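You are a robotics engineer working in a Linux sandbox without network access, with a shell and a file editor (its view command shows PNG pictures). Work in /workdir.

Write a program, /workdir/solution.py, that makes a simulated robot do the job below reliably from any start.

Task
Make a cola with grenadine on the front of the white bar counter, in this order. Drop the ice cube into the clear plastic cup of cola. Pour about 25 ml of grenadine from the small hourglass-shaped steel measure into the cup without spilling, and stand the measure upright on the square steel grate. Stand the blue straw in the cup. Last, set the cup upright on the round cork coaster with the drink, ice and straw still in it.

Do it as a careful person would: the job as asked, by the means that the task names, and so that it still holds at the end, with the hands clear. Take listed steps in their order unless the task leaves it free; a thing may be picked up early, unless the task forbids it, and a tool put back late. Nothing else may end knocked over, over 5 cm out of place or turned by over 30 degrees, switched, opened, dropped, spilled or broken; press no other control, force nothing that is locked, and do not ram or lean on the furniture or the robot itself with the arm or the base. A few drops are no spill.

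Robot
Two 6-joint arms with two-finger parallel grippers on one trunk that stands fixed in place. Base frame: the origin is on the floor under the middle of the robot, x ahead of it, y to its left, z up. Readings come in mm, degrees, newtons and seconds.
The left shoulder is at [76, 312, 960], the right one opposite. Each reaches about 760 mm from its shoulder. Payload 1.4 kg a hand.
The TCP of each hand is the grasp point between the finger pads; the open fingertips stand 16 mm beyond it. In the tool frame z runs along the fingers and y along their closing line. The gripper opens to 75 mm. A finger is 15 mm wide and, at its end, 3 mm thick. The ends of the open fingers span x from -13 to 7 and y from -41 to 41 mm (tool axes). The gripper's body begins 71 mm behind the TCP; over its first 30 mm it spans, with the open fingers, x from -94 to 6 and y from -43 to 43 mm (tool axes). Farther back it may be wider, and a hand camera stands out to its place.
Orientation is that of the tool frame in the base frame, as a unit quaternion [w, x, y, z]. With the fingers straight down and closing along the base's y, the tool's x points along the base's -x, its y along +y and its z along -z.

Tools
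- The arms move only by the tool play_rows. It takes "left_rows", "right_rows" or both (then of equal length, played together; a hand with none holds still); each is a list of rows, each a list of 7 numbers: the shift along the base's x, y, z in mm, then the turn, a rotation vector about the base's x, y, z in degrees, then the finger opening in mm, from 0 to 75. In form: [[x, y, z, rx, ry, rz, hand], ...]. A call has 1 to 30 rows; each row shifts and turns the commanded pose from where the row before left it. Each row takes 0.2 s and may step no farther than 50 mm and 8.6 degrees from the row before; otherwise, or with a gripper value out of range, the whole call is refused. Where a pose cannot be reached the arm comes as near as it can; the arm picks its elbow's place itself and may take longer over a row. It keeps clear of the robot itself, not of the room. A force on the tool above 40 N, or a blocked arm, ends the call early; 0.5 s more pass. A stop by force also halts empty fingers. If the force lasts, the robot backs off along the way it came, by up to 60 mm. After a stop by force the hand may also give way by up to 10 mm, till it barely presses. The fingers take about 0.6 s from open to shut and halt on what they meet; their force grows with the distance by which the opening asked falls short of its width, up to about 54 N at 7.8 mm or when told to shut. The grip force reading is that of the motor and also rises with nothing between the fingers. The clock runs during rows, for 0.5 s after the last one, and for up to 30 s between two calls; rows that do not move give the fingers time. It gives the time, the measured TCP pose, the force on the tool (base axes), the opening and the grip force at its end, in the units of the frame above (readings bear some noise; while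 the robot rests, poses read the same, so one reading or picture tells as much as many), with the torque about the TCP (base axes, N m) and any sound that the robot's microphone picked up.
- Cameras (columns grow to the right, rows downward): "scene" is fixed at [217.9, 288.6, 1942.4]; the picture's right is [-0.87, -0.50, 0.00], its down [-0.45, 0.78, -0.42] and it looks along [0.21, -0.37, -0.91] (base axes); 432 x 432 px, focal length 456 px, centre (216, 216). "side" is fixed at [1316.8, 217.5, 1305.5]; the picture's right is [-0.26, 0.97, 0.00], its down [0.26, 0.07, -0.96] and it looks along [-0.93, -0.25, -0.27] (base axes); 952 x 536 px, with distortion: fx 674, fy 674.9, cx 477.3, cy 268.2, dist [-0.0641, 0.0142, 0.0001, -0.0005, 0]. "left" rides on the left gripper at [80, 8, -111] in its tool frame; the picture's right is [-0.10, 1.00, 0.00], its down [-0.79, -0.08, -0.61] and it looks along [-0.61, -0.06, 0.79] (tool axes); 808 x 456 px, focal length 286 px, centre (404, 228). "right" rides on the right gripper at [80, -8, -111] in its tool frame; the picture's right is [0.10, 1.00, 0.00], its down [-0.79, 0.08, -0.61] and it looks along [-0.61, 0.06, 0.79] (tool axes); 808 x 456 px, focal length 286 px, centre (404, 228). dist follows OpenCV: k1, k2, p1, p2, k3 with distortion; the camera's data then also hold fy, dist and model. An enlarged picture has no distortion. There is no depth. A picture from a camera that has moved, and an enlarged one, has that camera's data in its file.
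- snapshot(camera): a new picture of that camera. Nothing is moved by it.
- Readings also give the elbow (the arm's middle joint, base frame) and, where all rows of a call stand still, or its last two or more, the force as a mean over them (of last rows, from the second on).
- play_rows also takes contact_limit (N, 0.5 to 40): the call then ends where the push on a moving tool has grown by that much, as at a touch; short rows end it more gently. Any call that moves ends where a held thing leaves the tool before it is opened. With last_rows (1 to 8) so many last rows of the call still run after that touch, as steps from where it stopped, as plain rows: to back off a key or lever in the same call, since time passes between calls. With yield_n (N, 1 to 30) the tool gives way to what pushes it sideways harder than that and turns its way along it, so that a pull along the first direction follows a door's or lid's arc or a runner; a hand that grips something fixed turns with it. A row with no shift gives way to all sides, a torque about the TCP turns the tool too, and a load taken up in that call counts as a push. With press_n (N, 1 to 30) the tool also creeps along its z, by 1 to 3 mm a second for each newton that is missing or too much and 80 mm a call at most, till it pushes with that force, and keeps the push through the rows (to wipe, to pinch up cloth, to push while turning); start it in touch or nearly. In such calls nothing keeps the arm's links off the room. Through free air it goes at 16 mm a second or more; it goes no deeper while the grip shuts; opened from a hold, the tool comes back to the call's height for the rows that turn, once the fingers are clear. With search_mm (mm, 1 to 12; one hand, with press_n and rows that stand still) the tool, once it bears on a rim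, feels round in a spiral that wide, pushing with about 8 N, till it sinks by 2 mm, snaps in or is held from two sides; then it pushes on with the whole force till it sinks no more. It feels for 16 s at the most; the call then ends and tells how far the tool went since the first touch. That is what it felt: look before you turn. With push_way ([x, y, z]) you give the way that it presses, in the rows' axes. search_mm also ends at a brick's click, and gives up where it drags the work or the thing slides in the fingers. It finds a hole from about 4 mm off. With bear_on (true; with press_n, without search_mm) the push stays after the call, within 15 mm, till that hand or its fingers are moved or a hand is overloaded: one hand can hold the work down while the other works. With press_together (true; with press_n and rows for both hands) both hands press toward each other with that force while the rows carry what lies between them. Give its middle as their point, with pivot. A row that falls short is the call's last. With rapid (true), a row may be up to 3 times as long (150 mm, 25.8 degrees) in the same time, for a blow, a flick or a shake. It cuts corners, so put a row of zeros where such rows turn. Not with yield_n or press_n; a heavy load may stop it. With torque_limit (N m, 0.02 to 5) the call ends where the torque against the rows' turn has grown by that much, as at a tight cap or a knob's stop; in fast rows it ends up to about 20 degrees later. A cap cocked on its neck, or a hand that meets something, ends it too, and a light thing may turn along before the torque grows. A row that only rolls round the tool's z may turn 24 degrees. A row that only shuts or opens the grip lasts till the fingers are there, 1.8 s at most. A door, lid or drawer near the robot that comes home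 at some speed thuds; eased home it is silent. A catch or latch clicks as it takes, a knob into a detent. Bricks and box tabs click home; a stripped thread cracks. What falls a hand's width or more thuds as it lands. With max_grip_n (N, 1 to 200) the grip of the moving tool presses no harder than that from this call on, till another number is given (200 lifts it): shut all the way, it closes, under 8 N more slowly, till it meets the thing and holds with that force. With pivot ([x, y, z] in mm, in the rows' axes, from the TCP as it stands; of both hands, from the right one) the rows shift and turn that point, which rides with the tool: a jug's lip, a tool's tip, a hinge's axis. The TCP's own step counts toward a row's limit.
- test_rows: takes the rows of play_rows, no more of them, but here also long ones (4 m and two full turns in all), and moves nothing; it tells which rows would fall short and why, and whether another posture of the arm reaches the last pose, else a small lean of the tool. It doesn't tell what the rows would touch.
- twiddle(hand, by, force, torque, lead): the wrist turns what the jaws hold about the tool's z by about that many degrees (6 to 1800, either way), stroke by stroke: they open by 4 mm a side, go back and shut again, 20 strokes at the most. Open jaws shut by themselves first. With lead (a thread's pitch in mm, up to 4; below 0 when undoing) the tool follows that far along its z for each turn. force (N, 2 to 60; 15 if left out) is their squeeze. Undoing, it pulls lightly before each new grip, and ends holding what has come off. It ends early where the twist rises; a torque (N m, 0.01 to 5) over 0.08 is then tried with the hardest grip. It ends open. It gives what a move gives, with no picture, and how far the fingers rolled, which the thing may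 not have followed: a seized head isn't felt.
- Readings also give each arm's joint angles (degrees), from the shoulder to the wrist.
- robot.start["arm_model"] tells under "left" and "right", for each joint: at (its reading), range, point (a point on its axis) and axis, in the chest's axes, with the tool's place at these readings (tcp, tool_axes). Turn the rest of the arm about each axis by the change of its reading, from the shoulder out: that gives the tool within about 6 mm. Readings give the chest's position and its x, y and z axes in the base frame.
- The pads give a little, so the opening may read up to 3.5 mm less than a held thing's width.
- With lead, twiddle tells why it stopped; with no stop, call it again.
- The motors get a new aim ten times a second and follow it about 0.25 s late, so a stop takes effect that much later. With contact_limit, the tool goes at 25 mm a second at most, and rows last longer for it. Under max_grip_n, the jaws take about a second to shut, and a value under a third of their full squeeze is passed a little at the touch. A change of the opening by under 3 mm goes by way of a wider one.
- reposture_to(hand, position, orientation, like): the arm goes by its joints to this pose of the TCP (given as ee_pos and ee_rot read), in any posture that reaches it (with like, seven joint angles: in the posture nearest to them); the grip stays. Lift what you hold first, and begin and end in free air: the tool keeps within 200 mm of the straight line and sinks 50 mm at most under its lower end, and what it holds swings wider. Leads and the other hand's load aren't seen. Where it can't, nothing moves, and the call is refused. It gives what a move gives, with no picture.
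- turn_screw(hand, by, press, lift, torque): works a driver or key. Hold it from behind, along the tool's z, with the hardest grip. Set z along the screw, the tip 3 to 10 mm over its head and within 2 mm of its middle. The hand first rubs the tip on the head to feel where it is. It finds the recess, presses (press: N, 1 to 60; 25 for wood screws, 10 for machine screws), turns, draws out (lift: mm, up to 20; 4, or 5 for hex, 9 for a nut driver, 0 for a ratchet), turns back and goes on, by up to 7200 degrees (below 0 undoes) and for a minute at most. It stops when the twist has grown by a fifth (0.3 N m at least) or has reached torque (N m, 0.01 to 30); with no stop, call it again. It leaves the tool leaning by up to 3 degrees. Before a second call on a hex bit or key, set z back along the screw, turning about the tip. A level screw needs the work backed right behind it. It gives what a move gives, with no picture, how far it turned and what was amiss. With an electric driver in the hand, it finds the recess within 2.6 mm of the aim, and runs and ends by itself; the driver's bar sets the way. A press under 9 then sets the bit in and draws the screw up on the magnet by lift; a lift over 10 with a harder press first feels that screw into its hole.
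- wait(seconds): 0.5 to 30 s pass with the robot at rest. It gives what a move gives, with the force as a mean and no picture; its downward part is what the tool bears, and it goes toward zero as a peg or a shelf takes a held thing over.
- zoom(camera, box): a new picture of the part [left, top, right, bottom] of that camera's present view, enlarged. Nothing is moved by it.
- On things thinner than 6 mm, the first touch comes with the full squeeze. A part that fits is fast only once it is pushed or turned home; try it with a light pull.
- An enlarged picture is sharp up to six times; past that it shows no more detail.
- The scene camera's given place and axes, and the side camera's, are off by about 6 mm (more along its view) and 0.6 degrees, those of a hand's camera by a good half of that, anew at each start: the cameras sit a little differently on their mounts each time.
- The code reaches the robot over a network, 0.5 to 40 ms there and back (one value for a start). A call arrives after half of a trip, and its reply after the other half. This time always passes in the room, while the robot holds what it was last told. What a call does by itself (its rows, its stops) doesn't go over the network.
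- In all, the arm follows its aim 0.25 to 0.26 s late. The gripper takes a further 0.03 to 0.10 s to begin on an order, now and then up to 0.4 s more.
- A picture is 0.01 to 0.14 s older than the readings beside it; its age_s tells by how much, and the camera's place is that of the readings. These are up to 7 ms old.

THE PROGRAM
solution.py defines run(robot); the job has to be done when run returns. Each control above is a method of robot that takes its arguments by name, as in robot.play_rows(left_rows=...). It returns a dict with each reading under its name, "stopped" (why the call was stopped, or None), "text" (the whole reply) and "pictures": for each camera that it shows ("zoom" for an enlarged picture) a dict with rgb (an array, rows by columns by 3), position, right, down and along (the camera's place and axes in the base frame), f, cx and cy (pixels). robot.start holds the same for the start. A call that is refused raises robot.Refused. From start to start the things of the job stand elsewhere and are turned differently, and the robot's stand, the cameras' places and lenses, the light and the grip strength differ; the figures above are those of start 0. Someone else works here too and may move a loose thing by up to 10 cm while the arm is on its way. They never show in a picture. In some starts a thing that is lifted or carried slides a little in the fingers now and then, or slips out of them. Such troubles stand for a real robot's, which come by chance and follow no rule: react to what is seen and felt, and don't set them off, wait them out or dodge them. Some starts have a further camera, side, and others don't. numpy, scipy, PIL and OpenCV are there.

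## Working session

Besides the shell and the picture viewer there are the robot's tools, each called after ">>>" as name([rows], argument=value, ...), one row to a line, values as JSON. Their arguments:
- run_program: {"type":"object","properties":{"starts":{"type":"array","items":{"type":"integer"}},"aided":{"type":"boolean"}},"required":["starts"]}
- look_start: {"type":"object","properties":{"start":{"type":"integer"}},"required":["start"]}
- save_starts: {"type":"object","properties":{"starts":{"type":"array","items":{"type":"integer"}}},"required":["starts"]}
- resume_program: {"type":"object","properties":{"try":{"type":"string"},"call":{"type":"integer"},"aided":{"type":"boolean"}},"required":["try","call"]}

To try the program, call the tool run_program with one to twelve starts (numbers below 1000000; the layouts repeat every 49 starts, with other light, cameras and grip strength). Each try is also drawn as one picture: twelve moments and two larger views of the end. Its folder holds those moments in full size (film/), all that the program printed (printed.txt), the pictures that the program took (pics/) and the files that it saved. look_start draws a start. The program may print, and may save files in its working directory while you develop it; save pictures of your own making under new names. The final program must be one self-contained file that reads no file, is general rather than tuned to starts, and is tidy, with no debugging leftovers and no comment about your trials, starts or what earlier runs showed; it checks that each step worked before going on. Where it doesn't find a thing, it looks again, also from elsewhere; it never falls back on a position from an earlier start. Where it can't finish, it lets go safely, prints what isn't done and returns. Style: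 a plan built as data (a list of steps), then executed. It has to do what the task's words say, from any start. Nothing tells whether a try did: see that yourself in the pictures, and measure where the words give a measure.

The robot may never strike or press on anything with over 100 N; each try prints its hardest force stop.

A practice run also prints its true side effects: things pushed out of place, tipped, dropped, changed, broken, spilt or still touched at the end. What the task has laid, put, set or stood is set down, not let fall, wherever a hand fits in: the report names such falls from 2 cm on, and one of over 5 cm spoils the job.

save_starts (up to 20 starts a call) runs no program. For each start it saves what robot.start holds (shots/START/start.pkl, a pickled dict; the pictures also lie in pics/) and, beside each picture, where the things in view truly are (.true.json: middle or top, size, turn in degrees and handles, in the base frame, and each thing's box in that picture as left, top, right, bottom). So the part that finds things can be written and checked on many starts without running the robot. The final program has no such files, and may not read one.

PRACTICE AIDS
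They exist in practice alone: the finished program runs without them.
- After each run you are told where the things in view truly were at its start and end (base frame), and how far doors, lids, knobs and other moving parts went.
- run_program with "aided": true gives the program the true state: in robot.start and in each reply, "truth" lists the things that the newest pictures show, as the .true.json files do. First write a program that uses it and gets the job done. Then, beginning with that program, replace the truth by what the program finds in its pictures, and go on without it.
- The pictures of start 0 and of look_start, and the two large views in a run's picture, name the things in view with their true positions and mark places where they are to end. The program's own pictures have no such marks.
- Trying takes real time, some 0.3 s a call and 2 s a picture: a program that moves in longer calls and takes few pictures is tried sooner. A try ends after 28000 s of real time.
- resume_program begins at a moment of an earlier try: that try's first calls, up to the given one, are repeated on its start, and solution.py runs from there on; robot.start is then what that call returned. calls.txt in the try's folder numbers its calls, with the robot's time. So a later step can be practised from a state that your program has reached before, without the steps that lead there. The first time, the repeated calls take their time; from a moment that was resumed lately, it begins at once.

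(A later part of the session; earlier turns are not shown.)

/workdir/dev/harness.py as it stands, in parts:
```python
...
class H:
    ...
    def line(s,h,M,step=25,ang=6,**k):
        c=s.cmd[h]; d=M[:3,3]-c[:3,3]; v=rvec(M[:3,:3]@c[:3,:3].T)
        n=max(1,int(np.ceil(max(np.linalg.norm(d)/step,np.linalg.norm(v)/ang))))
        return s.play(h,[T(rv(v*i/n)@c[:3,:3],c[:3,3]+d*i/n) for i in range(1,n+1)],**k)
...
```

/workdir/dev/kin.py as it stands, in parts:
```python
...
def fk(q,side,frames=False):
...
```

View /workdir/dev/a.png

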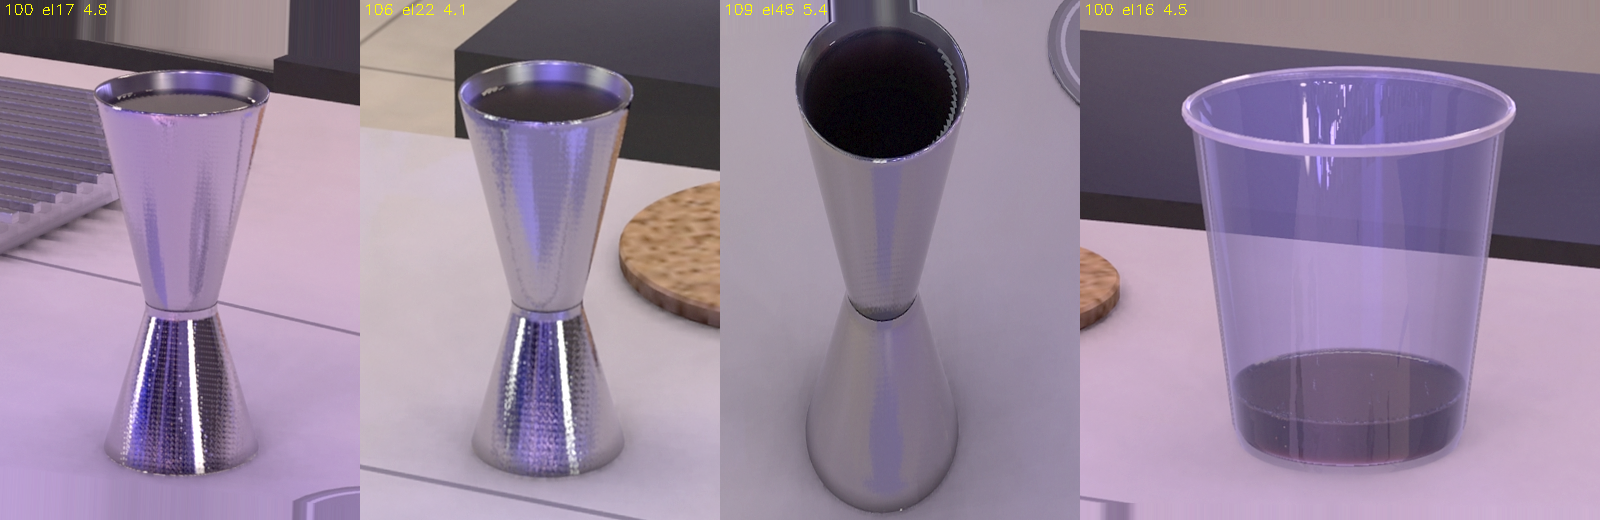

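```bash
cd /workdir/dev
cat > p1_geometry.py <<'E'
"""Make a cola with grenadine: ice, grenadine, straw, and the cup onto the coaster.

Lengths are in mm and angles in degrees. Poses are 4 x 4 matrices in the base frame,
and most functions take whole stacks of them.
"""
import itertools
from dataclasses import dataclass, replace
from functools import cached_property

import cv2
import numpy as np
from scipy.optimize import least_squares
from scipy.spatial.transform import Rotation

X, Y, Z = range(3)
UP = np.array([0.0, 0.0, 1.0])
SIDES = ("left", "right")
COUNTER = 900.0
RANDOM = np.random.default_rng(0)


class Setback(Exception):
    """A step went wrong in a way that another attempt may mend."""


# ---------------------------------------------------------------- geometry

def about(axis, angle):
    """Turn about a coordinate axis."""
    angle = np.radians(angle)
    pose = np.tile(np.eye(4), np.shape(angle) + (1, 1))
    i, j = (axis + 1) % 3, (axis + 2) % 3
    pose[..., i, i] = pose[..., j, j] = np.cos(angle)
    pose[..., j, i], pose[..., i, j] = np.sin(angle), -np.sin(angle)
    return pose


def shift(offset):
    pose = np.tile(np.eye(4), np.shape(offset)[:-1] + (1, 1))
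    pose[..., :3, 3] = offset
    return pose


def motion(six):
    """Pose from a shift and a rotation vector."""
    six = np.asarray(six, float)
    pose = shift(six[..., :3])
    turns = Rotation.from_rotvec(six[..., 3:].reshape(-1, 3), degrees=True)
    pose[..., :3, :3] = turns.as_matrix().reshape(six.shape[:-1] + (3, 3))
    return pose


def place(pose):
    return pose[..., :3, 3]


def apply(pose, points):
    return points @ np.swapaxes(pose[..., :3, :3], -1, -2) + pose[..., None, :3, 3]


def difference(new, old):
    """Shift and rotation vector, in base axes, that lead from old to new."""
    turn = new[..., :3, :3] @ np.swapaxes(old[..., :3, :3], -1, -2)
    vector = Rotation.from_matrix(turn.reshape(-1, 3, 3)).as_rotvec(degrees=True)
    return np.concatenate([place(new) - place(old), vector.reshape(turn.shape[:-1])], -1)


def moved(pose, six):
    """The inverse of difference."""
    result = motion(six) @ pose
    result[..., :3, 3] = place(pose) + np.asarray(six)[..., :3]
    return result


def length(vectors):
    return np.linalg.norm(vectors, axis=-1)


def bearing(vectors):
    return np.degrees(np.arctan2(vectors[..., 1], vectors[..., 0]))


def climb(score, spread, tries=400, rounds=6):
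    """Offset that maximises score, by sampling within spread and narrowing down."""
    free = np.flatnonzero(spread)
    prior = np.diag(np.asarray(spread, float)[free] ** 2)
    offsets, mean, cover = np.zeros((tries, len(spread))), np.zeros(len(free)), prior
    for _ in range(rounds):
        offsets[:, free] = RANDOM.multivariate_normal(mean, cover, tries)
        best = offsets[np.argsort(-score(offsets))[:max(12, tries // 50)]]
        mean = best[:, free].mean(0)
        cover = 1.5 * np.atleast_2d(np.cov(best[:, free].T)) + prior / 2500
    return best.mean(0)


# -------------------------------------------------------------- kinematics

UPPER_ARM, FOREARM, FOREARM_BEND, WRIST, SHOULDER = 264.0, 252.24, 13.76, 73.9, 20.0
TOOL = np.array([44.0, 0.0, 166.4])
JOINT_AXES = (Z, Y, Y, Y, X, Z)
JOINT_LOW = np.array([-148.0, -88.0, FOREARM_BEND + 12, -88.0, 2.0, -118.0])
JOINT_HIGH = np.array([173.0, 118.0, 175.0, 88.0, 178.0, 118.0])
LINK_MASSES = ((1, (0, 0, 130), 1.3), (2, (-40, 0, 130), 1.0), (3, (0, 0, 40), 0.45),
               (4, (0, 0, 20), 0.4), (5, (0, 0, 80), 0.7))


class Chain:
    """Nominal kinematics of one arm."""

    def __init__(self, side, chest):
        self.mirror = mirror = 1 if side == "right" else -1
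        self.signs = np.array([mirror, 1, 1, 1, mirror, mirror])
        self.root = np.asarray(chest, float) + (60, -300 * mirror, 0)

    def frames(self, joints):
        """The frame after each joint, and the tool's."""
        angles = (np.asarray(joints, float) - (0, 0, 0, 0, 90, 0)) * self.signs
        bend = np.radians(FOREARM_BEND)
        links = (self.root, (SHOULDER, 0, 0), (0, 0, UPPER_ARM),
                 (-FOREARM * np.sin(bend), 0, FOREARM * np.cos(bend)), (0, 0, WRIST), (0, 0, 0))
        frames = [np.eye(4)]
        for index, (link, axis) in enumerate(zip(links, JOINT_AXES)):
            frames.append(frames[-1] @ shift(link) @ about(axis, angles[..., index]))
        return frames[1:] + [frames[-1] @ shift(TOOL)]

    def tool(self, joints):
        return self.frames(joints)[-1]

    def solve(self, pose):
        """Joint angles for a pose of the tool; NaN where it is too far."""
        wrist = place(pose) - pose[..., :3, :3] @ TOOL - self.root
        swing = bearing(wrist)
        local = about(Z, -swing) @ pose
        yaw = np.degrees(np.arcsin(np.clip(-local[..., 1, 2], -1, 1)))
        pitch = np.arctan2(local[..., 0, 2], local[..., 2, 2]) % (2 * np.pi)
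        rest = about(X, -yaw) @ about(Y, -np.degrees(pitch)) @ local
        out = length(wrist[..., :2]) - SHOULDER - WRIST * np.sin(pitch)
        up = wrist[..., 2] - WRIST * np.cos(pitch)
        cosine = (out ** 2 + up ** 2 - UPPER_ARM ** 2 - FOREARM ** 2) / (2 * UPPER_ARM * FOREARM)
        bend = np.arccos(np.where(np.abs(cosine) <= 1, cosine, np.nan))
        shoulder = np.degrees(np.arctan2(out, up) - np.arctan2(
            FOREARM * np.sin(bend), UPPER_ARM + FOREARM * np.cos(bend)))
        elbow = np.degrees(bend) + FOREARM_BEND
        angles = np.stack([swing, shoulder, elbow, np.degrees(pitch) - shoulder - elbow,
                           yaw, bearing(rest[..., :2, 0])], -1)
        return angles * self.signs + (0, 0, 0, 0, 90, 0)

    def torques(self, joints, load=0.0):
        """What gravity exerts on each joint (N m) with a load (kg) at the TCP."""
        frames = self.frames(joints)
        torques = np.zeros(np.shape(joints))
        for link, centre, mass in LINK_MASSES + ((5, TOOL, load),):
            point = apply(frames[link], np.array([centre], float))[..., 0, :]
            for joint in range(link + 1):
                moment = np.cross(point - place(frames[joint]), -9.81e-3 * mass * UP)
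                torques[..., joint] += (moment * frames[joint][..., :3, JOINT_AXES[joint]]).sum(-1)
        return torques * self.signs


def joint_room(joints):
    """Degrees left to the nearest joint limit; negative where the pose can't be reached."""
    return np.nan_to_num(np.minimum(joints - JOINT_LOW, JOINT_HIGH - joints).min(-1), nan=-99)

E
cat > p2_vision.py <<'E'

# ------------------------------------------------------------------ shapes

def ring(radius, height, count=36):
    angle = np.linspace(0, 2 * np.pi, count + 1)
    return np.c_[radius * np.cos(angle), radius * np.sin(angle), np.full(count + 1, height)]


def cone(*sections):
    return np.vstack([ring(radius, height) for radius, height in sections])


def block(size, rounding=0.0):
    """Points whose hull is a box with rounded edges that stands on the origin."""
    ways = np.array([way for way in itertools.product((-1, 0, 1), repeat=3) if any(way)], float)
    corners = np.array(list(itertools.product((-1, 1), repeat=3))) * (np.divide(size, 2) - rounding)
    ball = rounding * ways / length(ways)[:, None]
    return (corners[:, None] + ball).reshape(-1, 3) + UP * size[Z] / 2


def along_line(line, count):
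    """Evenly spread points on a polyline, and its direction there."""
    steps = np.diff(line, axis=0)
    way = np.r_[0, np.cumsum(length(steps))]
    stations = (np.arange(count) + 0.5) / count * way[-1]
    index = np.searchsorted(way, stations) - 1
    directions = steps[index] / length(steps[index])[:, None]
    return line[index] + directions * (stations - way[index])[:, None], directions


@dataclass(frozen=True, eq=False)
class Shape:
    """A thing, in a frame at the middle of its foot."""
    name: str
    solids: tuple           # convex point clouds
    lines: tuple = ()       # edges that show besides their silhouettes
    symmetry: float = 0     # the turn after which it looks the same; 0 if it is round

    @cached_property
    def cloud(self):
        return np.vstack(self.solids)

    @cached_property
    def height(self):
        return self.cloud[:, Z].max()

    @cached_property
    def radius(self):
        return length(self.cloud[:, :2]).max()

    def outline(self, view, pose):
        """Points and directions of the edges that a view shows."""
        lines = list(self.lines)
        for solid in self.solids:
            pixels = np.nan_to_num(view.project(apply(pose, solid))).astype(np.float32)
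            hull = cv2.convexHull(pixels, returnPoints=False).ravel()
            lines.append(solid[np.r_[hull, hull[0]]])
        pieces = [along_line(line, 160 // len(lines)) for line in lines]
        return [np.vstack(part) for part in zip(*pieces)]


CUP_HEIGHT, CUP_LIP, CUP_WALL, CUP_FOOT = 82.0, 41.5, 38.4, 29.0
MEASURE_HEIGHT, MEASURE_RIM, MEASURE_WAIST, MEASURE_FOOT = 88.0, 21.7, (9.0, 36.0), 19.0
ICE_SIZE, STRAW_LENGTH, STRAW_WIDTH = 25.0, 150.0, 7.0

ICE = Shape("ice cube", (block((26, 26, 24), 4),), symmetry=90)
CUP = Shape("cup", (cone((CUP_FOOT, 1), (CUP_WALL, 79), (CUP_LIP, 81)),), (ring(CUP_LIP - 1, 81),))
MEASURE = Shape("measure", (cone((MEASURE_FOOT, 0), MEASURE_WAIST),
                            cone(MEASURE_WAIST, (MEASURE_RIM, MEASURE_HEIGHT))),
                (ring(MEASURE_RIM - 0.5, MEASURE_HEIGHT),))
GRATE = Shape("grate", (block((136, 136, 14)),), symmetry=90)
STRAW = Shape("straw", (block((STRAW_LENGTH, STRAW_WIDTH, STRAW_WIDTH), 3.3),), symmetry=180)
COASTER = Shape("coaster", (cone((50, 0), (50, 6)),))


# ------------------------------------------------------------------ vision

def blur(image, sigma):
    return cv2.GaussianBlur(image, (0, 0), sigma)


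def sample(image, pixels, mode=cv2.INTER_LINEAR):
    pixels = np.nan_to_num(pixels, nan=-9).astype(np.float32)
    return cv2.remap(image, pixels[..., 0], pixels[..., 1], mode)


class View:
    """A picture with its camera. free marks the pixels that the robot doesn't cover."""

    def __init__(self, picture, pose):
        self.rgb, self.focal, self.pose = picture["rgb"], picture["f"], pose
        self.centre = np.array([picture["cx"], picture["cy"]]) - 0.5
        self.free = np.ones(self.rgb.shape[:2], np.uint8)
        self._fields = {}

    def pixels(self, local):
        depth = np.where(local[..., 2:] > 5, local[..., 2:], np.nan)
        return self.centre + self.focal * local[..., :2] / depth

    def project(self, points, pose=None):
        return self.pixels(apply(np.linalg.inv(self.pose if pose is None else pose), points))

    def onto(self, pixels, height, pose=None):
        """Where the rays of these pixels meet a level plane."""
        pose = self.pose if pose is None else pose
        flat = (pixels - self.centre) / self.focal
        rays = np.concatenate([flat, np.ones_like(flat[..., :1])], -1) @ pose[:3, :3].T
        return place(pose) + rays * ((height - pose[Z, 3]) / rays[..., Z])[..., None]

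    def cover(self, cloud, mask):
        """Blank the hull of these points in a mask."""
        pixels = self.project(cloud)
        pixels = np.clip(pixels[np.isfinite(pixels).all(1)], -9000, 9000)
        if len(pixels) > 2:
            cv2.fillConvexPoly(mask, cv2.convexHull(pixels.astype(np.int32)), 0)

    @cached_property
    def logs(self):
        return np.log(self.rgb.astype(np.float32) + 8)

    def field(self, sigma):
        """Edge directions as doubled angles, of length 1 on clear edges and 0 on plain ground."""
        if not self._fields:
            smooth = blur(self.logs, 0.9)
            dx, dy = (cv2.Sobel(smooth, cv2.CV_32F, *order, scale=1 / 8) for order in ((1, 0), (0, 1)))
            power = (dx * dx + dy * dy).sum(2)
            scale = self.free / (power + 5 * np.median(power) + 1e-4)
            self._fields[0] = np.dstack([(dy * dy - dx * dx).sum(2) * scale, -2 * (dx * dy).sum(2) * scale])
        if sigma not in self._fields:
            self._fields[sigma] = blur(self._fields[0], sigma)
        return self._fields[sigma]

    def agreement(self, outline, poses, sigma):
        """How well an outline at each of these poses lies on the picture's edges, up to 1."""
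        points, directions = outline
        local = np.linalg.inv(self.pose) @ poses
        pixels = self.pixels(apply(local, points))
        dx, dy = np.nan_to_num(self.pixels(apply(local, points + directions)) - pixels).transpose(2, 0, 1)
        field = sample(self.field(sigma), pixels)
        match = (field[..., 0] * (dx * dx - dy * dy) + field[..., 1] * 2 * dx * dy) / (dx * dx + dy * dy + 1e-3)
        shown = sample(self.free, pixels, cv2.INTER_NEAREST).sum(1)
        return match.sum(1) / np.maximum(shown, 0.5 * len(points))


def camera_pose(picture):
    """The pose that a picture states for its camera."""
    pose = shift(picture["position"])
    axes = np.array([picture["right"], picture["down"], picture["along"]]).T
    pose[:3, :3] = Rotation.from_matrix(axes).as_matrix()
    return pose


def fit(views, shape, pose, spread, pivot=None):
    """Move a shape, about the pivot's axes, till it matches the views. Gives its pose and score."""
    for stage, (reach, tries) in enumerate(((np.asarray(spread), 900), (np.minimum(spread, 2), 250))):
        axes = pose if pivot is None else pivot
        outlines = [shape.outline(view, pose) for view in views]
        widths = [view.focal / length(place(pose) - place(view.pose)) for view in views]
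        sigmas = [1 if stage else max(1, round(1.5 * width)) for width in widths]

        def poses(offsets):
            return axes @ motion(offsets) @ np.linalg.inv(axes) @ pose

        def score(offsets):
            return np.mean([view.agreement(outline, poses(offsets), sigma)
                            for view, outline, sigma in zip(views, outlines, sigmas)], 0)

        best = climb(score, reach, tries, 5)[None]
        pose, value = poses(best)[0], score(best)[0]
    return pose, value


class TopView:
    """The front of the counter as seen from straight above, made from a view of the scene camera."""
    CORNER, SIZE, STEP = np.array([280.0, -760.0]), (330, 760), 2.0

    def __init__(self, view):
        self.view = view
        cells = np.indices(self.SIZE).transpose(1, 2, 0)
        self.points = np.dstack([self.CORNER + self.STEP * cells, np.full(self.SIZE, COUNTER)])
        pixels = view.project(self.points)
        self.shown = sample(view.free, pixels, cv2.INTER_NEAREST) > 0
        self.logs = sample(blur(view.logs, 0.8), np.clip(pixels, 0, np.array(view.free.shape[::-1]) - 1))
        self.edges = sample(view.field(1), pixels)
        ground = cv2.medianBlur(np.uint8(self.logs * 45), 75) / np.float32(45)
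        contrast = self.logs - ground
        self.dark = -contrast.mean(2)
        self.warm = contrast[..., 0] - contrast[..., 2]

    def disc(self, cue, inner, outer):
        """Mean of a cue within a radius, less its mean in a band around that."""
        reach = int(outer / self.STEP) + 1
        radius = length(np.indices((2 * reach + 1,) * 2).T - reach) * self.STEP
        core, band = radius <= inner, (radius > inner + 4) & (radius <= outer)
        return cv2.filter2D(cue.astype(np.float32), -1, core / core.sum() - band / band.sum())

    def likeness(self, shape):
        """A map of how much each spot resembles a shape, and the height at which that shows."""
        black = np.clip(self.dark - 0.5, 0, 0.6) / 0.6
        if shape is CUP:
            return self.disc(black, 26, 40), 15
        if shape is MEASURE:
            return self.disc(black, 19, 30), 85
        if shape is COASTER:
            return self.disc(np.clip(self.warm, 0, 0.3) / 0.3, 47, 62), 6
        if shape is GRATE:
            return self.disc(length(blur(self.edges, 4)), 68, 110), 14
        if shape is STRAW:
            blue = self.disc(np.clip(-self.warm, 0, 0.5) / 0.5, 3, 12)
            return 20 * blur(np.clip(blue - 0.15, 0, 1), 20), 4
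        return self.disc(np.minimum(length(self.edges), 0.4) + np.minimum(np.abs(self.dark), 0.4), 15, 28), 12

    def guesses(self, shape, count):
        """The likeliest poses of a shape on the counter, each with its likeness."""
        likeness, height = self.likeness(shape)
        peaks = np.argwhere((likeness == cv2.dilate(likeness, np.ones((13, 13)))) & self.shown)
        peaks = peaks[np.argsort(-likeness[tuple(peaks.T)])[:count]]
        for row, column in peaks:
            spot = self.view.onto(self.view.project(self.points[row, column][None])[0], COUNTER + height)
            yield shift((*spot[:2], COUNTER)), likeness[row, column]

    def find(self, shape):
        """The best pose of a shape, how well its outline fits there, and its likeness."""
        found = []
        for pose, likeness in self.guesses(shape, 12 if shape is ICE else 3):
            if shape.symmetry:
                turned = pose @ about(Z, np.arange(0, shape.symmetry, 3))
                scores = [self.view.agreement(shape.outline(self.view, one), one[None], 4) for one in turned]
                pose = turned[np.argmax(scores)]
            yaw = {ICE: 20, GRATE: 4, STRAW: 3}.get(shape, 0)
            found.append((*fit([self.view], shape, pose, (5, 5, 0, 0, 0, yaw)), likeness))
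        return sorted(found, key=lambda one: -one[1] - one[2])

E
cat > lib.py <<'E'
import glob,pickle,time,sys
for _f in sorted(glob.glob('/workdir/dev/p[0-9]_*.py')): exec(compile(open(_f).read(),_f,'exec'))
np.set_printoptions(precision=2,suppress=True,linewidth=200)
NAMES={ICE:'ice cube',CUP:'clear plastic cup',MEASURE:'spirit measure',GRATE:'drip tray grate',STRAW:'paper straw',COASTER:'coaster'}
def mosaics():
    for d,rgb,f,c,M,th in pickle.load(open('/workdir/dev/mos.pkl','rb')):
        yield d,View(dict(rgb=rgb,f=f,cx=c[0]+.5,cy=c[1]+.5),M),th
def draw(v,shape,pose,im=None,col=(0,255,0)):
    im=v.rgb.copy() if im is None else im
    for u in np.nan_to_num(v.project(apply(pose,shape.outline(v,pose)[0]))): cv2.circle(im,(int(round(u[0])),int(round(u[1]))),0,col,-1)
    return im
def sheet(ims,cols,f='/workdir/dev/a.png'):
    ims=list(ims); h=max(i.shape[0] for i in ims); w=max(i.shape[1] for i in ims)
    ims=[np.pad(i,((0,h-i.shape[0]),(0,w-i.shape[1]),(0,0))) for i in ims]; ims+=[ims[0]*0]*(-len(ims)%cols)
    cv2.imwrite(f,np.vstack([np.hstack(ims[i:i+cols]) for i in range(0,len(ims),cols)])[...,::-1])
E
cat > t8.py <<'E'
from lib import *
import kin
q=np.array([20,30,70,20,70,40.])
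for s in SIDES:
    c=Chain(s,[0,0,960]); print(np.abs(c.tool(q)-kin.fk(q,s)).max(), c.solve(c.tool(q)))
t0=time.time()
for d,v,th in mosaics():
    top=TopView(v); out=[]; P=[];Q=[]
    for sh,n in NAMES.items():
        f=top.find(sh); e=place(f[0][0])[:2]-th[n]['centre'][:2]; P.append(e); Q.append(th[n]['centre'][:2])
        other=[g for g in f if length(place(g[0])-place(f[0][0]))>15]; o=other[0] if other else (0,0,0)
        out.append(f"{'!' if length(e)>35 else ' '}{f[0][1]*100:2.0f}+{f[0][2]*100:2.0f}/{o[1]*100:2.0f}+{o[2]*100:2.0f}"+(f" {(bearing(f[0][0][:2,0])-th[n]['yaw']+45)%90-45:3.0f}" if sh.symmetry else ''))
    A=np.c_[Q,np.ones(6)]; r=np.array(P)-A@np.linalg.lstsq(A,np.array(P),rcond=None)[0]
    print(d[-3:],'|'.join(out),'res %.1f'%length(r).max())
print(time.time()-t0)
E
python t8.py
```

```text
8.526512829121202e-14 [20. 30. 70. 20. 70. 40.]
8.526512829121202e-14 [20. 30. 70. 20. 70. 40.]
rt7  72+35/51+38  -3| 69+100/17+72| 70+100/47+50| 73+41/17+32   1| 96+57/70+67   0| 83+98/29+28 res 1.0
rt8  83+40/56+31  -1| 68+96/10+74| 68+99/45+64| 72+39/48+38   0| 95+58/61+47  -0| 77+98/31+27 res 1.2
100  81+40/67+35   3| 61+99/22+76| 61+96/46+56| 68+36/15+29   0| 95+54/84+18  -0| 77+96/34+29 res 2.6
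101  72+40/53+34   0| 66+84/27+76| 69+99/36+73| 76+35/16+31  -0| 93+60/39+35  -1| 72+94/40+22 res 1.0
102  67+39/55+26   1| 67+75/40+61| 74+98/29+83| 65+29/26+27   0| 93+59/27+ 1   0| 74+93/30+21 res 2.1
103  90+45/63+38   1| 67+100/21+74| 64+94/41+57| 65+42/12+23   0| 96+52/56+73  -0| 87+98/30+30 res 0.7
104 !54+34/56+29  30| 68+95/17+75| 74+99/50+64| 72+30/31+41   0| 94+52/42+ 2   0| 84+96/30+29 res 147.7
105  84+40/50+37  -1| 66+99/19+77| 59+97/39+52| 73+29/37+35   1| 90+51/74+32   0| 80+94/32+30 res 1.1
106  77+40/62+34  -1| 64+84/12+77| 63+94/41+74| 70+38/29+42   0| 95+55/79+36  -0| 82+76/22+17 res 1.3
107  81+46/63+35   1| 65+74/ 8+67| 78+76/28+80| 65+35/14+34   0| 94+59/60+34   0| 83+91/31+19 res 0.9
108  70+40/65+37   3| 64+92/16+77| 60+94/44+66| 69+41/14+32   1| 95+56/61+42   0| 85+96/29+22 res 0.9
109 !66+40/75+28   9| 65+70/13+75| 72+97/29+83| 62+46/14+31   0| 95+59/63+36  -0| 84+69/18+18 res 263.2
110  75+43/66+37   2| 60+100/18+74| 59+97/42+49|!21+37/17+33 -43| 96+52/71+14   1| 89+97/26+32 res 185.1
111 !62+37/58+32 -28| 61+100/12+75| 65+92/36+50| 60+39/34+37  -0| 95+58/56+16  -1| 85+98/27+33 res 148.4
113  74+32/68+33   3| 65+79/21+72| 66+97/39+76| 74+38/15+37  -1| 96+54/57+58  -0| 86+95/33+17 res 1.2
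114  83+40/51+35  -2| 67+100/27+74| 68+97/41+48| 65+34/14+34  -1| 96+58/58+47  -0| 83+98/30+33 res 2.8
116  70+34/36+35   2| 67+95/29+75| 75+97/39+64|!22+31/22+26  -4| 93+56/63+25   0| 71+93/37+28 res 163.1
122  81+41/63+37   1| 73+69/22+81| 65+93/24+82| 56+32/29+21  -0| 92+58/44+11   1| 75+91/23+23 res 1.1
127  73+30/44+28  -3| 63+99/15+76| 75+98/47+48| 68+44/51+30   1| 95+56/60+ 0   1| 78+97/28+35 res 1.7
131  87+40/57+35  -0| 70+81/45+52| 60+98/32+74|!24+16/16+14  28| 95+55/44+19  -0| 88+83/37+22 res 227.3
132  85+43/70+38  -1| 60+99/13+79| 60+94/40+60| 48+27/23+34  -1| 95+55/60+27  -0| 87+88/32+29 res 5.4
135  85+34/60+34  -1| 60+99/17+76| 74+98/38+54| 67+43/33+38   0| 89+60/82+10   0| 81+94/27+31 res 0.7
137  85+39/52+29  -3| 74+99/29+82| 82+94/40+54| 53+30/45+18  -0| 91+58/59+30  -0| 68+74/34+34 res 2.9
139  82+44/39+33   1| 72+88/17+77| 75+99/43+70| 75+22/35+22   0| 96+54/72+25   1| 87+82/23+25 res 1.5
142  82+37/61+38   1| 63+86/ 9+74| 78+98/42+71|!21+61/17+35  -7| 96+51/55+22  -0| 87+95/19+16 res 172.2
143  81+41/72+33   1| 59+92/14+77| 67+92/46+67| 77+28/28+26   1| 97+54/47+24   1| 83+88/33+18 res 0.7
68.81318163871765
```

```bash
cd /workdir/dev; cat > t9.py <<'E'
from lib import *
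ims=[]
for d,v,th in mosaics():
    for k,sh in (('104',ICE),('109',ICE),('111',ICE),('143',ICE),('110',GRATE),('116',GRATE),('131',GRATE),('142',GRATE),('132',GRATE)):
        if d[-3:]!=k: continue
        top=TopView(v); f=top.find(sh); im=v.rgb.copy(); c=np.array(th[NAMES[sh]]['centre'])
        print(k,[(np.round(place(g[0])[:2]-c[:2]).tolist(),round(g[1],2),round(float(g[2]),2)) for g in f[:5]])
        for g in f[:5]: draw(v,sh,g[0],im)
        w=80 if sh is ICE else 300
        for p in ([c,place(f[0][0]),place(f[1][0])] if sh is ICE else [c]):
            ims.append(cv2.resize(cv2.getRectSubPix(im,(w,w),tuple(v.project(p[None])[0])),(180,180),interpolation=cv2.INTER_AREA))
sheet(ims,9)
E
rm a.png; python t9.py
```

```text
104 [([-223.0, -308.0], np.float64(0.54), 0.34), ([293.0, -651.0], np.float64(0.56), 0.29), ([-227.0, -180.0], np.float64(0.53), 0.3), ([-223.0, -308.0], np.float64(0.54), 0.29), ([269.0, -363.0], np.float64(0.54), 0.27)]
109 [([66.0, -492.0], np.float64(0.66), 0.4), ([-6.0, -0.0], np.float64(0.75), 0.28), ([176.0, -675.0], np.float64(0.56), 0.35), ([-319.0, -861.0], np.float64(0.47), 0.29), ([141.0, -38.0], np.float64(0.35), 0.27)]
110 [([336.0, -369.0], np.float64(0.31), 0.37), ([289.0, 285.0], np.float64(0.15), 0.33), ([296.0, 4.0], np.float64(0.11), 0.33)]
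111 [([-0.0, -416.0], np.float64(0.62), 0.37), ([-1.0, 4.0], np.float64(0.58), 0.32), ([-343.0, 55.0], np.float64(0.43), 0.32), ([-376.0, -153.0], np.float64(0.38), 0.32), ([-351.0, -112.0], np.float64(0.34), 0.35)]
116 [([-387.0, 144.0], np.float64(0.22), 0.31), ([182.0, 514.0], np.float64(0.18), 0.31), ([212.0, -116.0], np.float64(0.15), 0.26)]
131 [([-380.0, 226.0], np.float64(0.16), 0.14), ([-381.0, 283.0], np.float64(0.12), 0.13), ([-228.0, 574.0], np.float64(0.03), 0.16)]
132 [([-15.0, -7.0], np.float64(0.48), 0.27), ([226.0, 464.0], np.float64(0.23), 0.34), ([231.0, 149.0], np.float64(0.12), 0.31)]
142 [([457.0, -355.0], np.float64(0.21), 0.61), ([413.0, -58.0], np.float64(0.17), 0.35), ([389.0, 255.0], np.float64(0.16), 0.31)]
143 [([-6.0, -0.0], np.float64(0.81), 0.41), ([-164.0, -428.0], np.float64(0.72), 0.33), ([-324.0, 202.0], np.float64(0.48), 0.29), ([177.0, -597.0], np.float64(0.41), 0.3), ([-228.0, -187.0], np.float64(0.38), 0.26)]
```

View /workdir/dev/a.png

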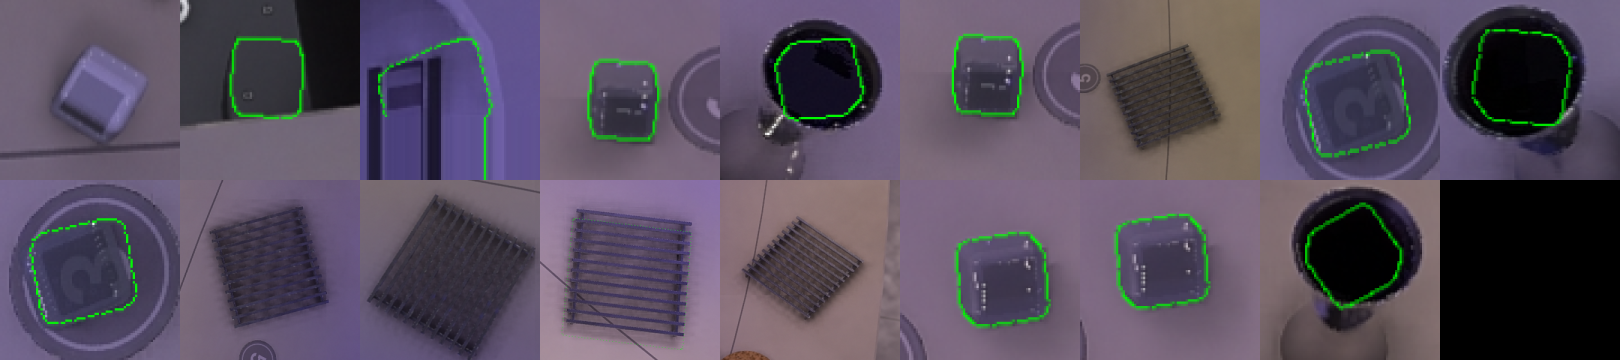

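```bash
cd /workdir/dev; python - <<'E'
s=open('p2_vision.py').read()
a=s.index("class TopView:")
s=s[:a]+'''class TopView:
    """The front of the counter as seen from straight above, made from a view of the scene camera."""
    CORNER, SIZE, STEP = np.array([300.0, -740.0]), (400, 990), 1.5

    def __init__(self, view):
        self.view = view
        cells = np.indices(self.SIZE).transpose(1, 2, 0)
        self.points = np.dstack([self.CORNER + self.STEP * cells, np.full(self.SIZE, COUNTER)])
        self.pixels = view.project(self.points)
        shown = sample(view.free, self.pixels, cv2.INTER_NEAREST)
        logs = sample(blur(view.logs, 0.6), np.clip(self.pixels, 0, np.array(view.free.shape[::-1]) - 1))
        contrast = logs - cv2.medianBlur(np.uint8(logs * 45), 151) / np.float32(45)
        self.dark, self.warm = -contrast.mean(2), contrast[..., 0] - contrast[..., 2]
        self.edges = edge_field(logs, shown)

    def disc(self, cue, inner, outer):
        """Mean of a cue within a radius, less its mean in a band around that."""
        reach = int(outer / self.STEP) + 1
        radius = length(np.indices((2 * reach + 1,) * 2).T - reach) * self.STEP
        core, band = radius <= inner, (radius > inner + 4) & (radius <= outer)
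        return cv2.filter2D(cue.astype(np.float32), -1, core / core.sum() - band / band.sum())

    def square(self, side, slack, turns):
        """How well the four edges of a square, at its best turn, fit around each spot."""
        reach = int(0.75 * side / self.STEP) + 3
        down, right = (np.indices((2 * reach + 1,) * 2) - reach) * self.STEP
        best = np.zeros(self.SIZE, np.float32)
        for start in np.linspace(0, np.pi / 2, turns, endpoint=False):
            fits = []
            for angle in start + np.arange(4) * np.pi / 2:
                along = right * np.cos(angle) + down * np.sin(angle)
                out = down * np.cos(angle) - right * np.sin(angle)
                kernel = np.exp(-((out - side / 2) / slack) ** 2) * (np.abs(along) < 0.4 * side)
                aligned = self.edges @ np.float32([np.cos(2 * angle), np.sin(2 * angle)])
                fits.append(cv2.filter2D(aligned, -1, kernel / kernel.sum()))
            best = np.maximum(best, np.mean(fits, 0) + np.min(fits, 0))
        return best

    def likeness(self, shape):
        """A map of how much each spot resembles a shape, and the height at which that shows."""
        black = np.clip(self.dark - 0.5, 0, 0.6) / 0.6
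        if shape is CUP:
            return self.disc(black, 26, 40), 15
        if shape is MEASURE:
            return self.disc(black, 19, 30), 85
        if shape is COASTER:
            return self.disc(np.clip(self.warm, 0, 0.3) / 0.3, 47, 62), 6
        if shape is STRAW:
            blue = self.disc(np.clip(-self.warm, 0, 0.5) / 0.5, 3, 12)
            return 20 * blur(np.clip(blue - 0.15, 0, 1), 27), 4
        if shape is GRATE:
            grey = np.clip(blur(self.dark, 2), 0, 0.15) / 0.15
            return self.disc(grey, 68, 110) + self.disc(length(self.edges), 68, 110), 10
        return self.square(29, 2.5, 6), 12

    def guesses(self, shape, others):
        """The likeliest poses of a shape on the counter, each with its likeness."""
        likeness, height = self.likeness(shape)
        vacant = self.view.free.copy()
        for other, pose in others.items():
            self.view.cover(apply(pose, other.cloud), vacant)
        peaks = np.argwhere((likeness == cv2.dilate(likeness, np.ones((17, 17))))
                            & (sample(vacant, self.pixels, cv2.INTER_NEAREST) > 0))
        for row, column in peaks[np.argsort(-likeness[tuple(peaks.T)])[:6 if shape is ICE else 3]]:
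            spot = self.view.onto(self.pixels[row, column], COUNTER + height)
            yield shift((*spot[:2], COUNTER)), likeness[row, column]

    def find(self, shape, others):
        """The best pose of a shape, how well its outline fits there, and its likeness."""
        found = []
        for pose, likeness in self.guesses(shape, others):
            if shape.symmetry:
                turned = pose @ about(Z, np.arange(0, shape.symmetry, 3))
                scores = [self.view.agreement(shape.outline(self.view, one), one[None], 4) for one in turned]
                pose = turned[np.argmax(scores)]
            yaw = {ICE: 15, GRATE: 5, STRAW: 3}.get(shape, 0)
            found.append((*fit([self.view], shape, pose, (5, 5, 0, 0, 0, yaw)), likeness))
        return sorted(found, key=lambda one: -one[1] - one[2])

'''
a=s.index("    def field(self"); b=s.index("    def agreement")
s=s[:a]+'''    def field(self, sigma):
        """The edge field, smoothed over so many pixels."""
        if sigma not in self._fields:
            self._fields[sigma] = blur(self.field(0), sigma) if sigma else edge_field(self.logs, self.free)
        return self._fields[sigma]

'''+s[b:]
s=s.replace('''class View:''','''def edge_field(logs, free):
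    """Edge directions as doubled angles, of length 1 on clear edges and 0 on plain ground."""
    smooth = blur(logs, 0.9)
    dx, dy = (cv2.Sobel(smooth, cv2.CV_32F, *order, scale=1 / 8) for order in ((1, 0), (0, 1)))
    power = (dx * dx + dy * dy).sum(2)
    scale = free / (power + 5 * np.median(power) + 1e-4)
    return np.dstack([(dy * dy - dx * dx).sum(2) * scale, -2 * (dx * dy).sum(2) * scale])


class View:''')
open('p2_vision.py','w').write(s)
E
cat > t8.py <<'E'
from lib import *
t0=time.time()
for d,v,th in mosaics():
    top=TopView(v); out=[]; P=[];Q=[]; oth={}
    for sh in (COASTER,CUP,MEASURE,STRAW,GRATE,ICE):
        n=NAMES[sh]; f=top.find(sh,oth); oth[sh]=f[0][0]; e=place(f[0][0])[:2]-th[n]['centre'][:2]; P.append(e); Q.append(th[n]['centre'][:2])
        other=[g for g in f if length(place(g[0])-place(f[0][0]))>15]; o=other[0] if other else (0,0,0)
        if sh in(GRATE,ICE): out.append(f"{'!' if length(e)>35 else ' '}{f[0][1]*100:2.0f}+{f[0][2]*100:2.0f}/{o[1]*100:2.0f}+{o[2]*100:2.0f}"+(f" {(bearing(f[0][0][:2,0])-th[n]['yaw']+45)%90-45:.0f}" if sh.symmetry else ''))
    A=np.c_[Q,np.ones(6)]; r=np.array(P)-A@np.linalg.lstsq(A,np.array(P),rcond=None)[0]
    print(d[-3:],'|'.join(out),'r%.1f'%length(r).max())
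print(time.time()-t0)
E
python t8.py
```

```text
rt7  73+101/17+97 1| 72+135/55+93 -2 r164.7
rt8  48+91/15+95 9| 82+144/55+88 -3 r184.7
100  68+99/17+99 0| 81+124/51+91 3 r2.6
101  76+99/16+99 -0| 72+156/43+109 0 r1.0
102  65+97/16+90 0| 69+144/57+89 4 r2.1
103  65+105/12+77 0| 90+154/53+91 0 r206.0
104  72+103/33+98 0| 74+130/58+88 2 r1.1
105  73+99/33+101 1| 84+167/48+93 -1 r1.1
106  68+97/15+96 1| 77+148/54+95 -1 r1.2
107  65+97/14+105 0| 81+142/58+79 1 r283.7
108  69+98/14+96 1| 70+129/57+92 3 r0.9
109  62+112/14+91 0| 75+128/53+91 -1 r0.6
110  77+94/15+100 0| 75+162/54+91 2 r1.6
111  60+94/35+91 -0| 59+111/53+90 7 r1.1
113  74+101/28+119 -1| 74+91/56+93 3 r242.3
114  70+99/28+51 -0| 83+142/59+155 -3 r0.7
116  70+91/18+95 0| 71+116/59+88 -1 r0.6
122  56+99/ 8+69 -0| 81+142/57+84 1 r1.2
127  68+104/16+79 2| 73+128/59+90 -3 r1.7
131  67+83/12+74 -1| 87+156/56+90 -0 r1.0
132  54+100/48+100 -1| 85+139/58+89 -1 r1.8
135  67+99/17+101 0| 85+153/58+81 -1 r18.7
137  74+105/31+53 -0| 85+148/58+87 -3 r1.3
139  75+104/15+63 0| 82+134/60+87 1 r1.5
142  74+92/17+110 -1| 82+148/59+87 1 r1.2
143  77+90/14+100 1| 81+132/52+85 1 r0.7
56.344682455062866
```

```bash
cd /workdir/dev; cat > t8.py <<'E'
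from lib import *
t0=time.time(); S={}
for d,v,th in mosaics():
    top=TopView(v); P=[];Q=[]; oth={}
    for sh in (COASTER,CUP,MEASURE,STRAW,GRATE,ICE):
        n=NAMES[sh]; f=top.find(sh,oth); oth[sh]=f[0][0]; e=place(f[0][0])[:2]-th[n]['centre'][:2]; P.append(e); Q.append(th[n]['centre'][:2])
        other=[g for g in f if length(place(g[0])-place(f[0][0]))>45]; o=other[0] if other else (0,0,0)
        S.setdefault(n,[]).append([*f[0][1:],*o[1:],sum(f[0][1:])-sum(o[1:])])
        if length(e)>24: print(d[-3:],n,[(np.round(place(g[0])[:2]-th[n]['centre'][:2]).tolist(),round(float(g[1]),2),round(float(g[2]),2)) for g in f[:3]])
    A=np.c_[Q,np.ones(6)]; r=np.array(P)-A@np.linalg.lstsq(A,np.array(P),rcond=None)[0]
    print('%.1f'%length(r).max(),end=' ')
print()
for n,a in S.items(): a=np.array(a); print(n,'min',a[:,:2].min(0),'other max',a[:,2:4].max(0),'gap',a[:,4].min().round(2))
print(time.time()-t0)
E
python t8.py
```

```text
rt7 paper straw [([58.0, -588.0], 0.66, 1.35), ([-8.0, 4.0], 0.96, 0.56), ([385.0, 257.0], 0.53, 0.06)]
164.7 rt8 paper straw [([230.0, -613.0], 0.62, 1.15), ([-5.0, -6.0], 0.95, 0.58), ([-110.0, -339.0], 0.6, 0.03)]
rt8 drip tray grate [([-29.0, -4.0], 0.48, 0.91), ([157.0, 787.0], 0.15, 0.95), ([224.0, -125.0], 0.13, 0.9)]
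184.7 2.6 1.0 102 clear plastic cup [([-4.0, 28.0], 0.67, 0.75), ([184.0, -371.0], 0.2, 0.75), ([184.0, -371.0], 0.2, 0.75)]
102 paper straw [([-8.0, 32.0], 0.93, 0.62), ([1.0, -675.0], 0.5, 0.0), ([-141.0, -356.0], 0.36, 0.01)]
102 drip tray grate [([-0.0, 24.0], 0.65, 0.97), ([-0.0, 24.0], 0.65, 0.96), ([419.0, 292.0], 0.16, 0.9)]
102 ice cube [([-6.0, 30.0], 0.69, 1.44), ([239.0, 41.0], 0.57, 0.89), ([266.0, -620.0], 0.51, 0.87)]
2.1 103 paper straw [([76.0, -630.0], 0.59, 0.99), ([12.0, 1.0], 0.96, 0.58), ([387.0, -409.0], 0.28, 0.0)]
206.0 1.1 1.1 1.2 107 paper straw [([188.0, -596.0], 0.67, 1.18), ([3.0, -6.0], 0.94, 0.6), ([391.0, -388.0], 0.37, 0.09)]
283.7 0.9 0.6 1.6 1.1 113 paper straw [([79.0, -653.0], 0.58, 1.25), ([-2.0, 6.0], 0.96, 0.55), ([-80.0, 428.0], 0.81, 0.18)]
242.3 0.7 0.6 1.2 1.7 1.0 1.8 135 paper straw [([-62.0, -1.0], 0.52, 0.63), ([80.0, -611.0], 0.58, 0.11), ([211.0, -118.0], 0.13, 0.06)]
18.7 1.3 1.5 1.2 0.7 
coaster min [0.68 0.72] other max [0.39 0.39] gap 0.88
clear plastic cup min [0.59 0.69] other max [0.39 0.82] gap 0.44
spirit measure min [0.59 0.74] other max [0.29 0.54] gap 0.81
paper straw min [0.52 0.53] other max [0.96 0.83] gap 0.04
drip tray grate min [0.48 0.83] other max [0.35 1.19] gap 0.28
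ice cube min [0.59 0.91] other max [0.6  1.55] gap 0.11
59.271995544433594
```

```bash
cd /workdir/dev; python - <<'E'
s=open('p2_vision.py').read()
s=s.replace('''            yaw = {ICE: 15, GRATE: 5, STRAW: 3}.get(shape, 0)
            found.append((*fit([self.view], shape, pose, (5, 5, 0, 0, 0, yaw)), likeness))''','''            spread = {ICE: (5, 5, 0, 0, 0, 15), GRATE: (12, 12, 0, 0, 0, 4), STRAW: (30, 3, 0, 0, 0, 2)}
            found.append((*fit([self.view], shape, pose, spread.get(shape, (5, 5, 0, 0, 0, 0))), likeness))''')
s=s.replace("return 20 * blur(np.clip(blue - 0.15, 0, 1), 27), 4","return np.tanh(30 * blur(np.clip(blue - 0.15, 0, 1), 27)) / 2, 4")
open('p2_vision.py','w').write(s)
s=open('t8.py').read()
s=s.replace("STRAW,GRATE,ICE","GRATE,STRAW,ICE").replace("length(e)>24","length(e)>34").replace("S={}","S={}; ims=[]")
s=s.replace("    A=np.c_","    ims.append((o[2],cv2.resize(cv2.getRectSubPix(draw(v,ICE,o[0]),(120,120),tuple(v.project(place(o[0])[None])[0])),(130,130))))\n    A=np.c_")
s+="sheet([i for _,i in sorted(ims,key=lambda a:-a[0])[:12]],12)\n"
open('t8.py','w').write(s)
E
rm a.png; python t8.py
```

```text
1.0 1.3 2.6 1.0 2.1 0.7 1.1 1.1 1.3 0.9 0.9 0.6 1.6 1.1 1.2 0.7 0.6 1.1 1.7 1.0 1.8 0.7 1.3 1.5 1.2 0.7 
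coaster min [0.68 0.72] other max [0.39 0.39] gap 0.88
clear plastic cup min [0.59 0.69] other max [0.39 0.82] gap 0.44
spirit measure min [0.59 0.74] other max [0.29 0.54] gap 0.81
drip tray grate min [0.54 0.83] other max [0.39 1.19] gap 0.24
paper straw min [0.89 0.33] other max [0.88 0.29] gap 0.26
ice cube min [0.59 0.91] other max [0.6  1.55] gap 0.11
54.87192988395691
```

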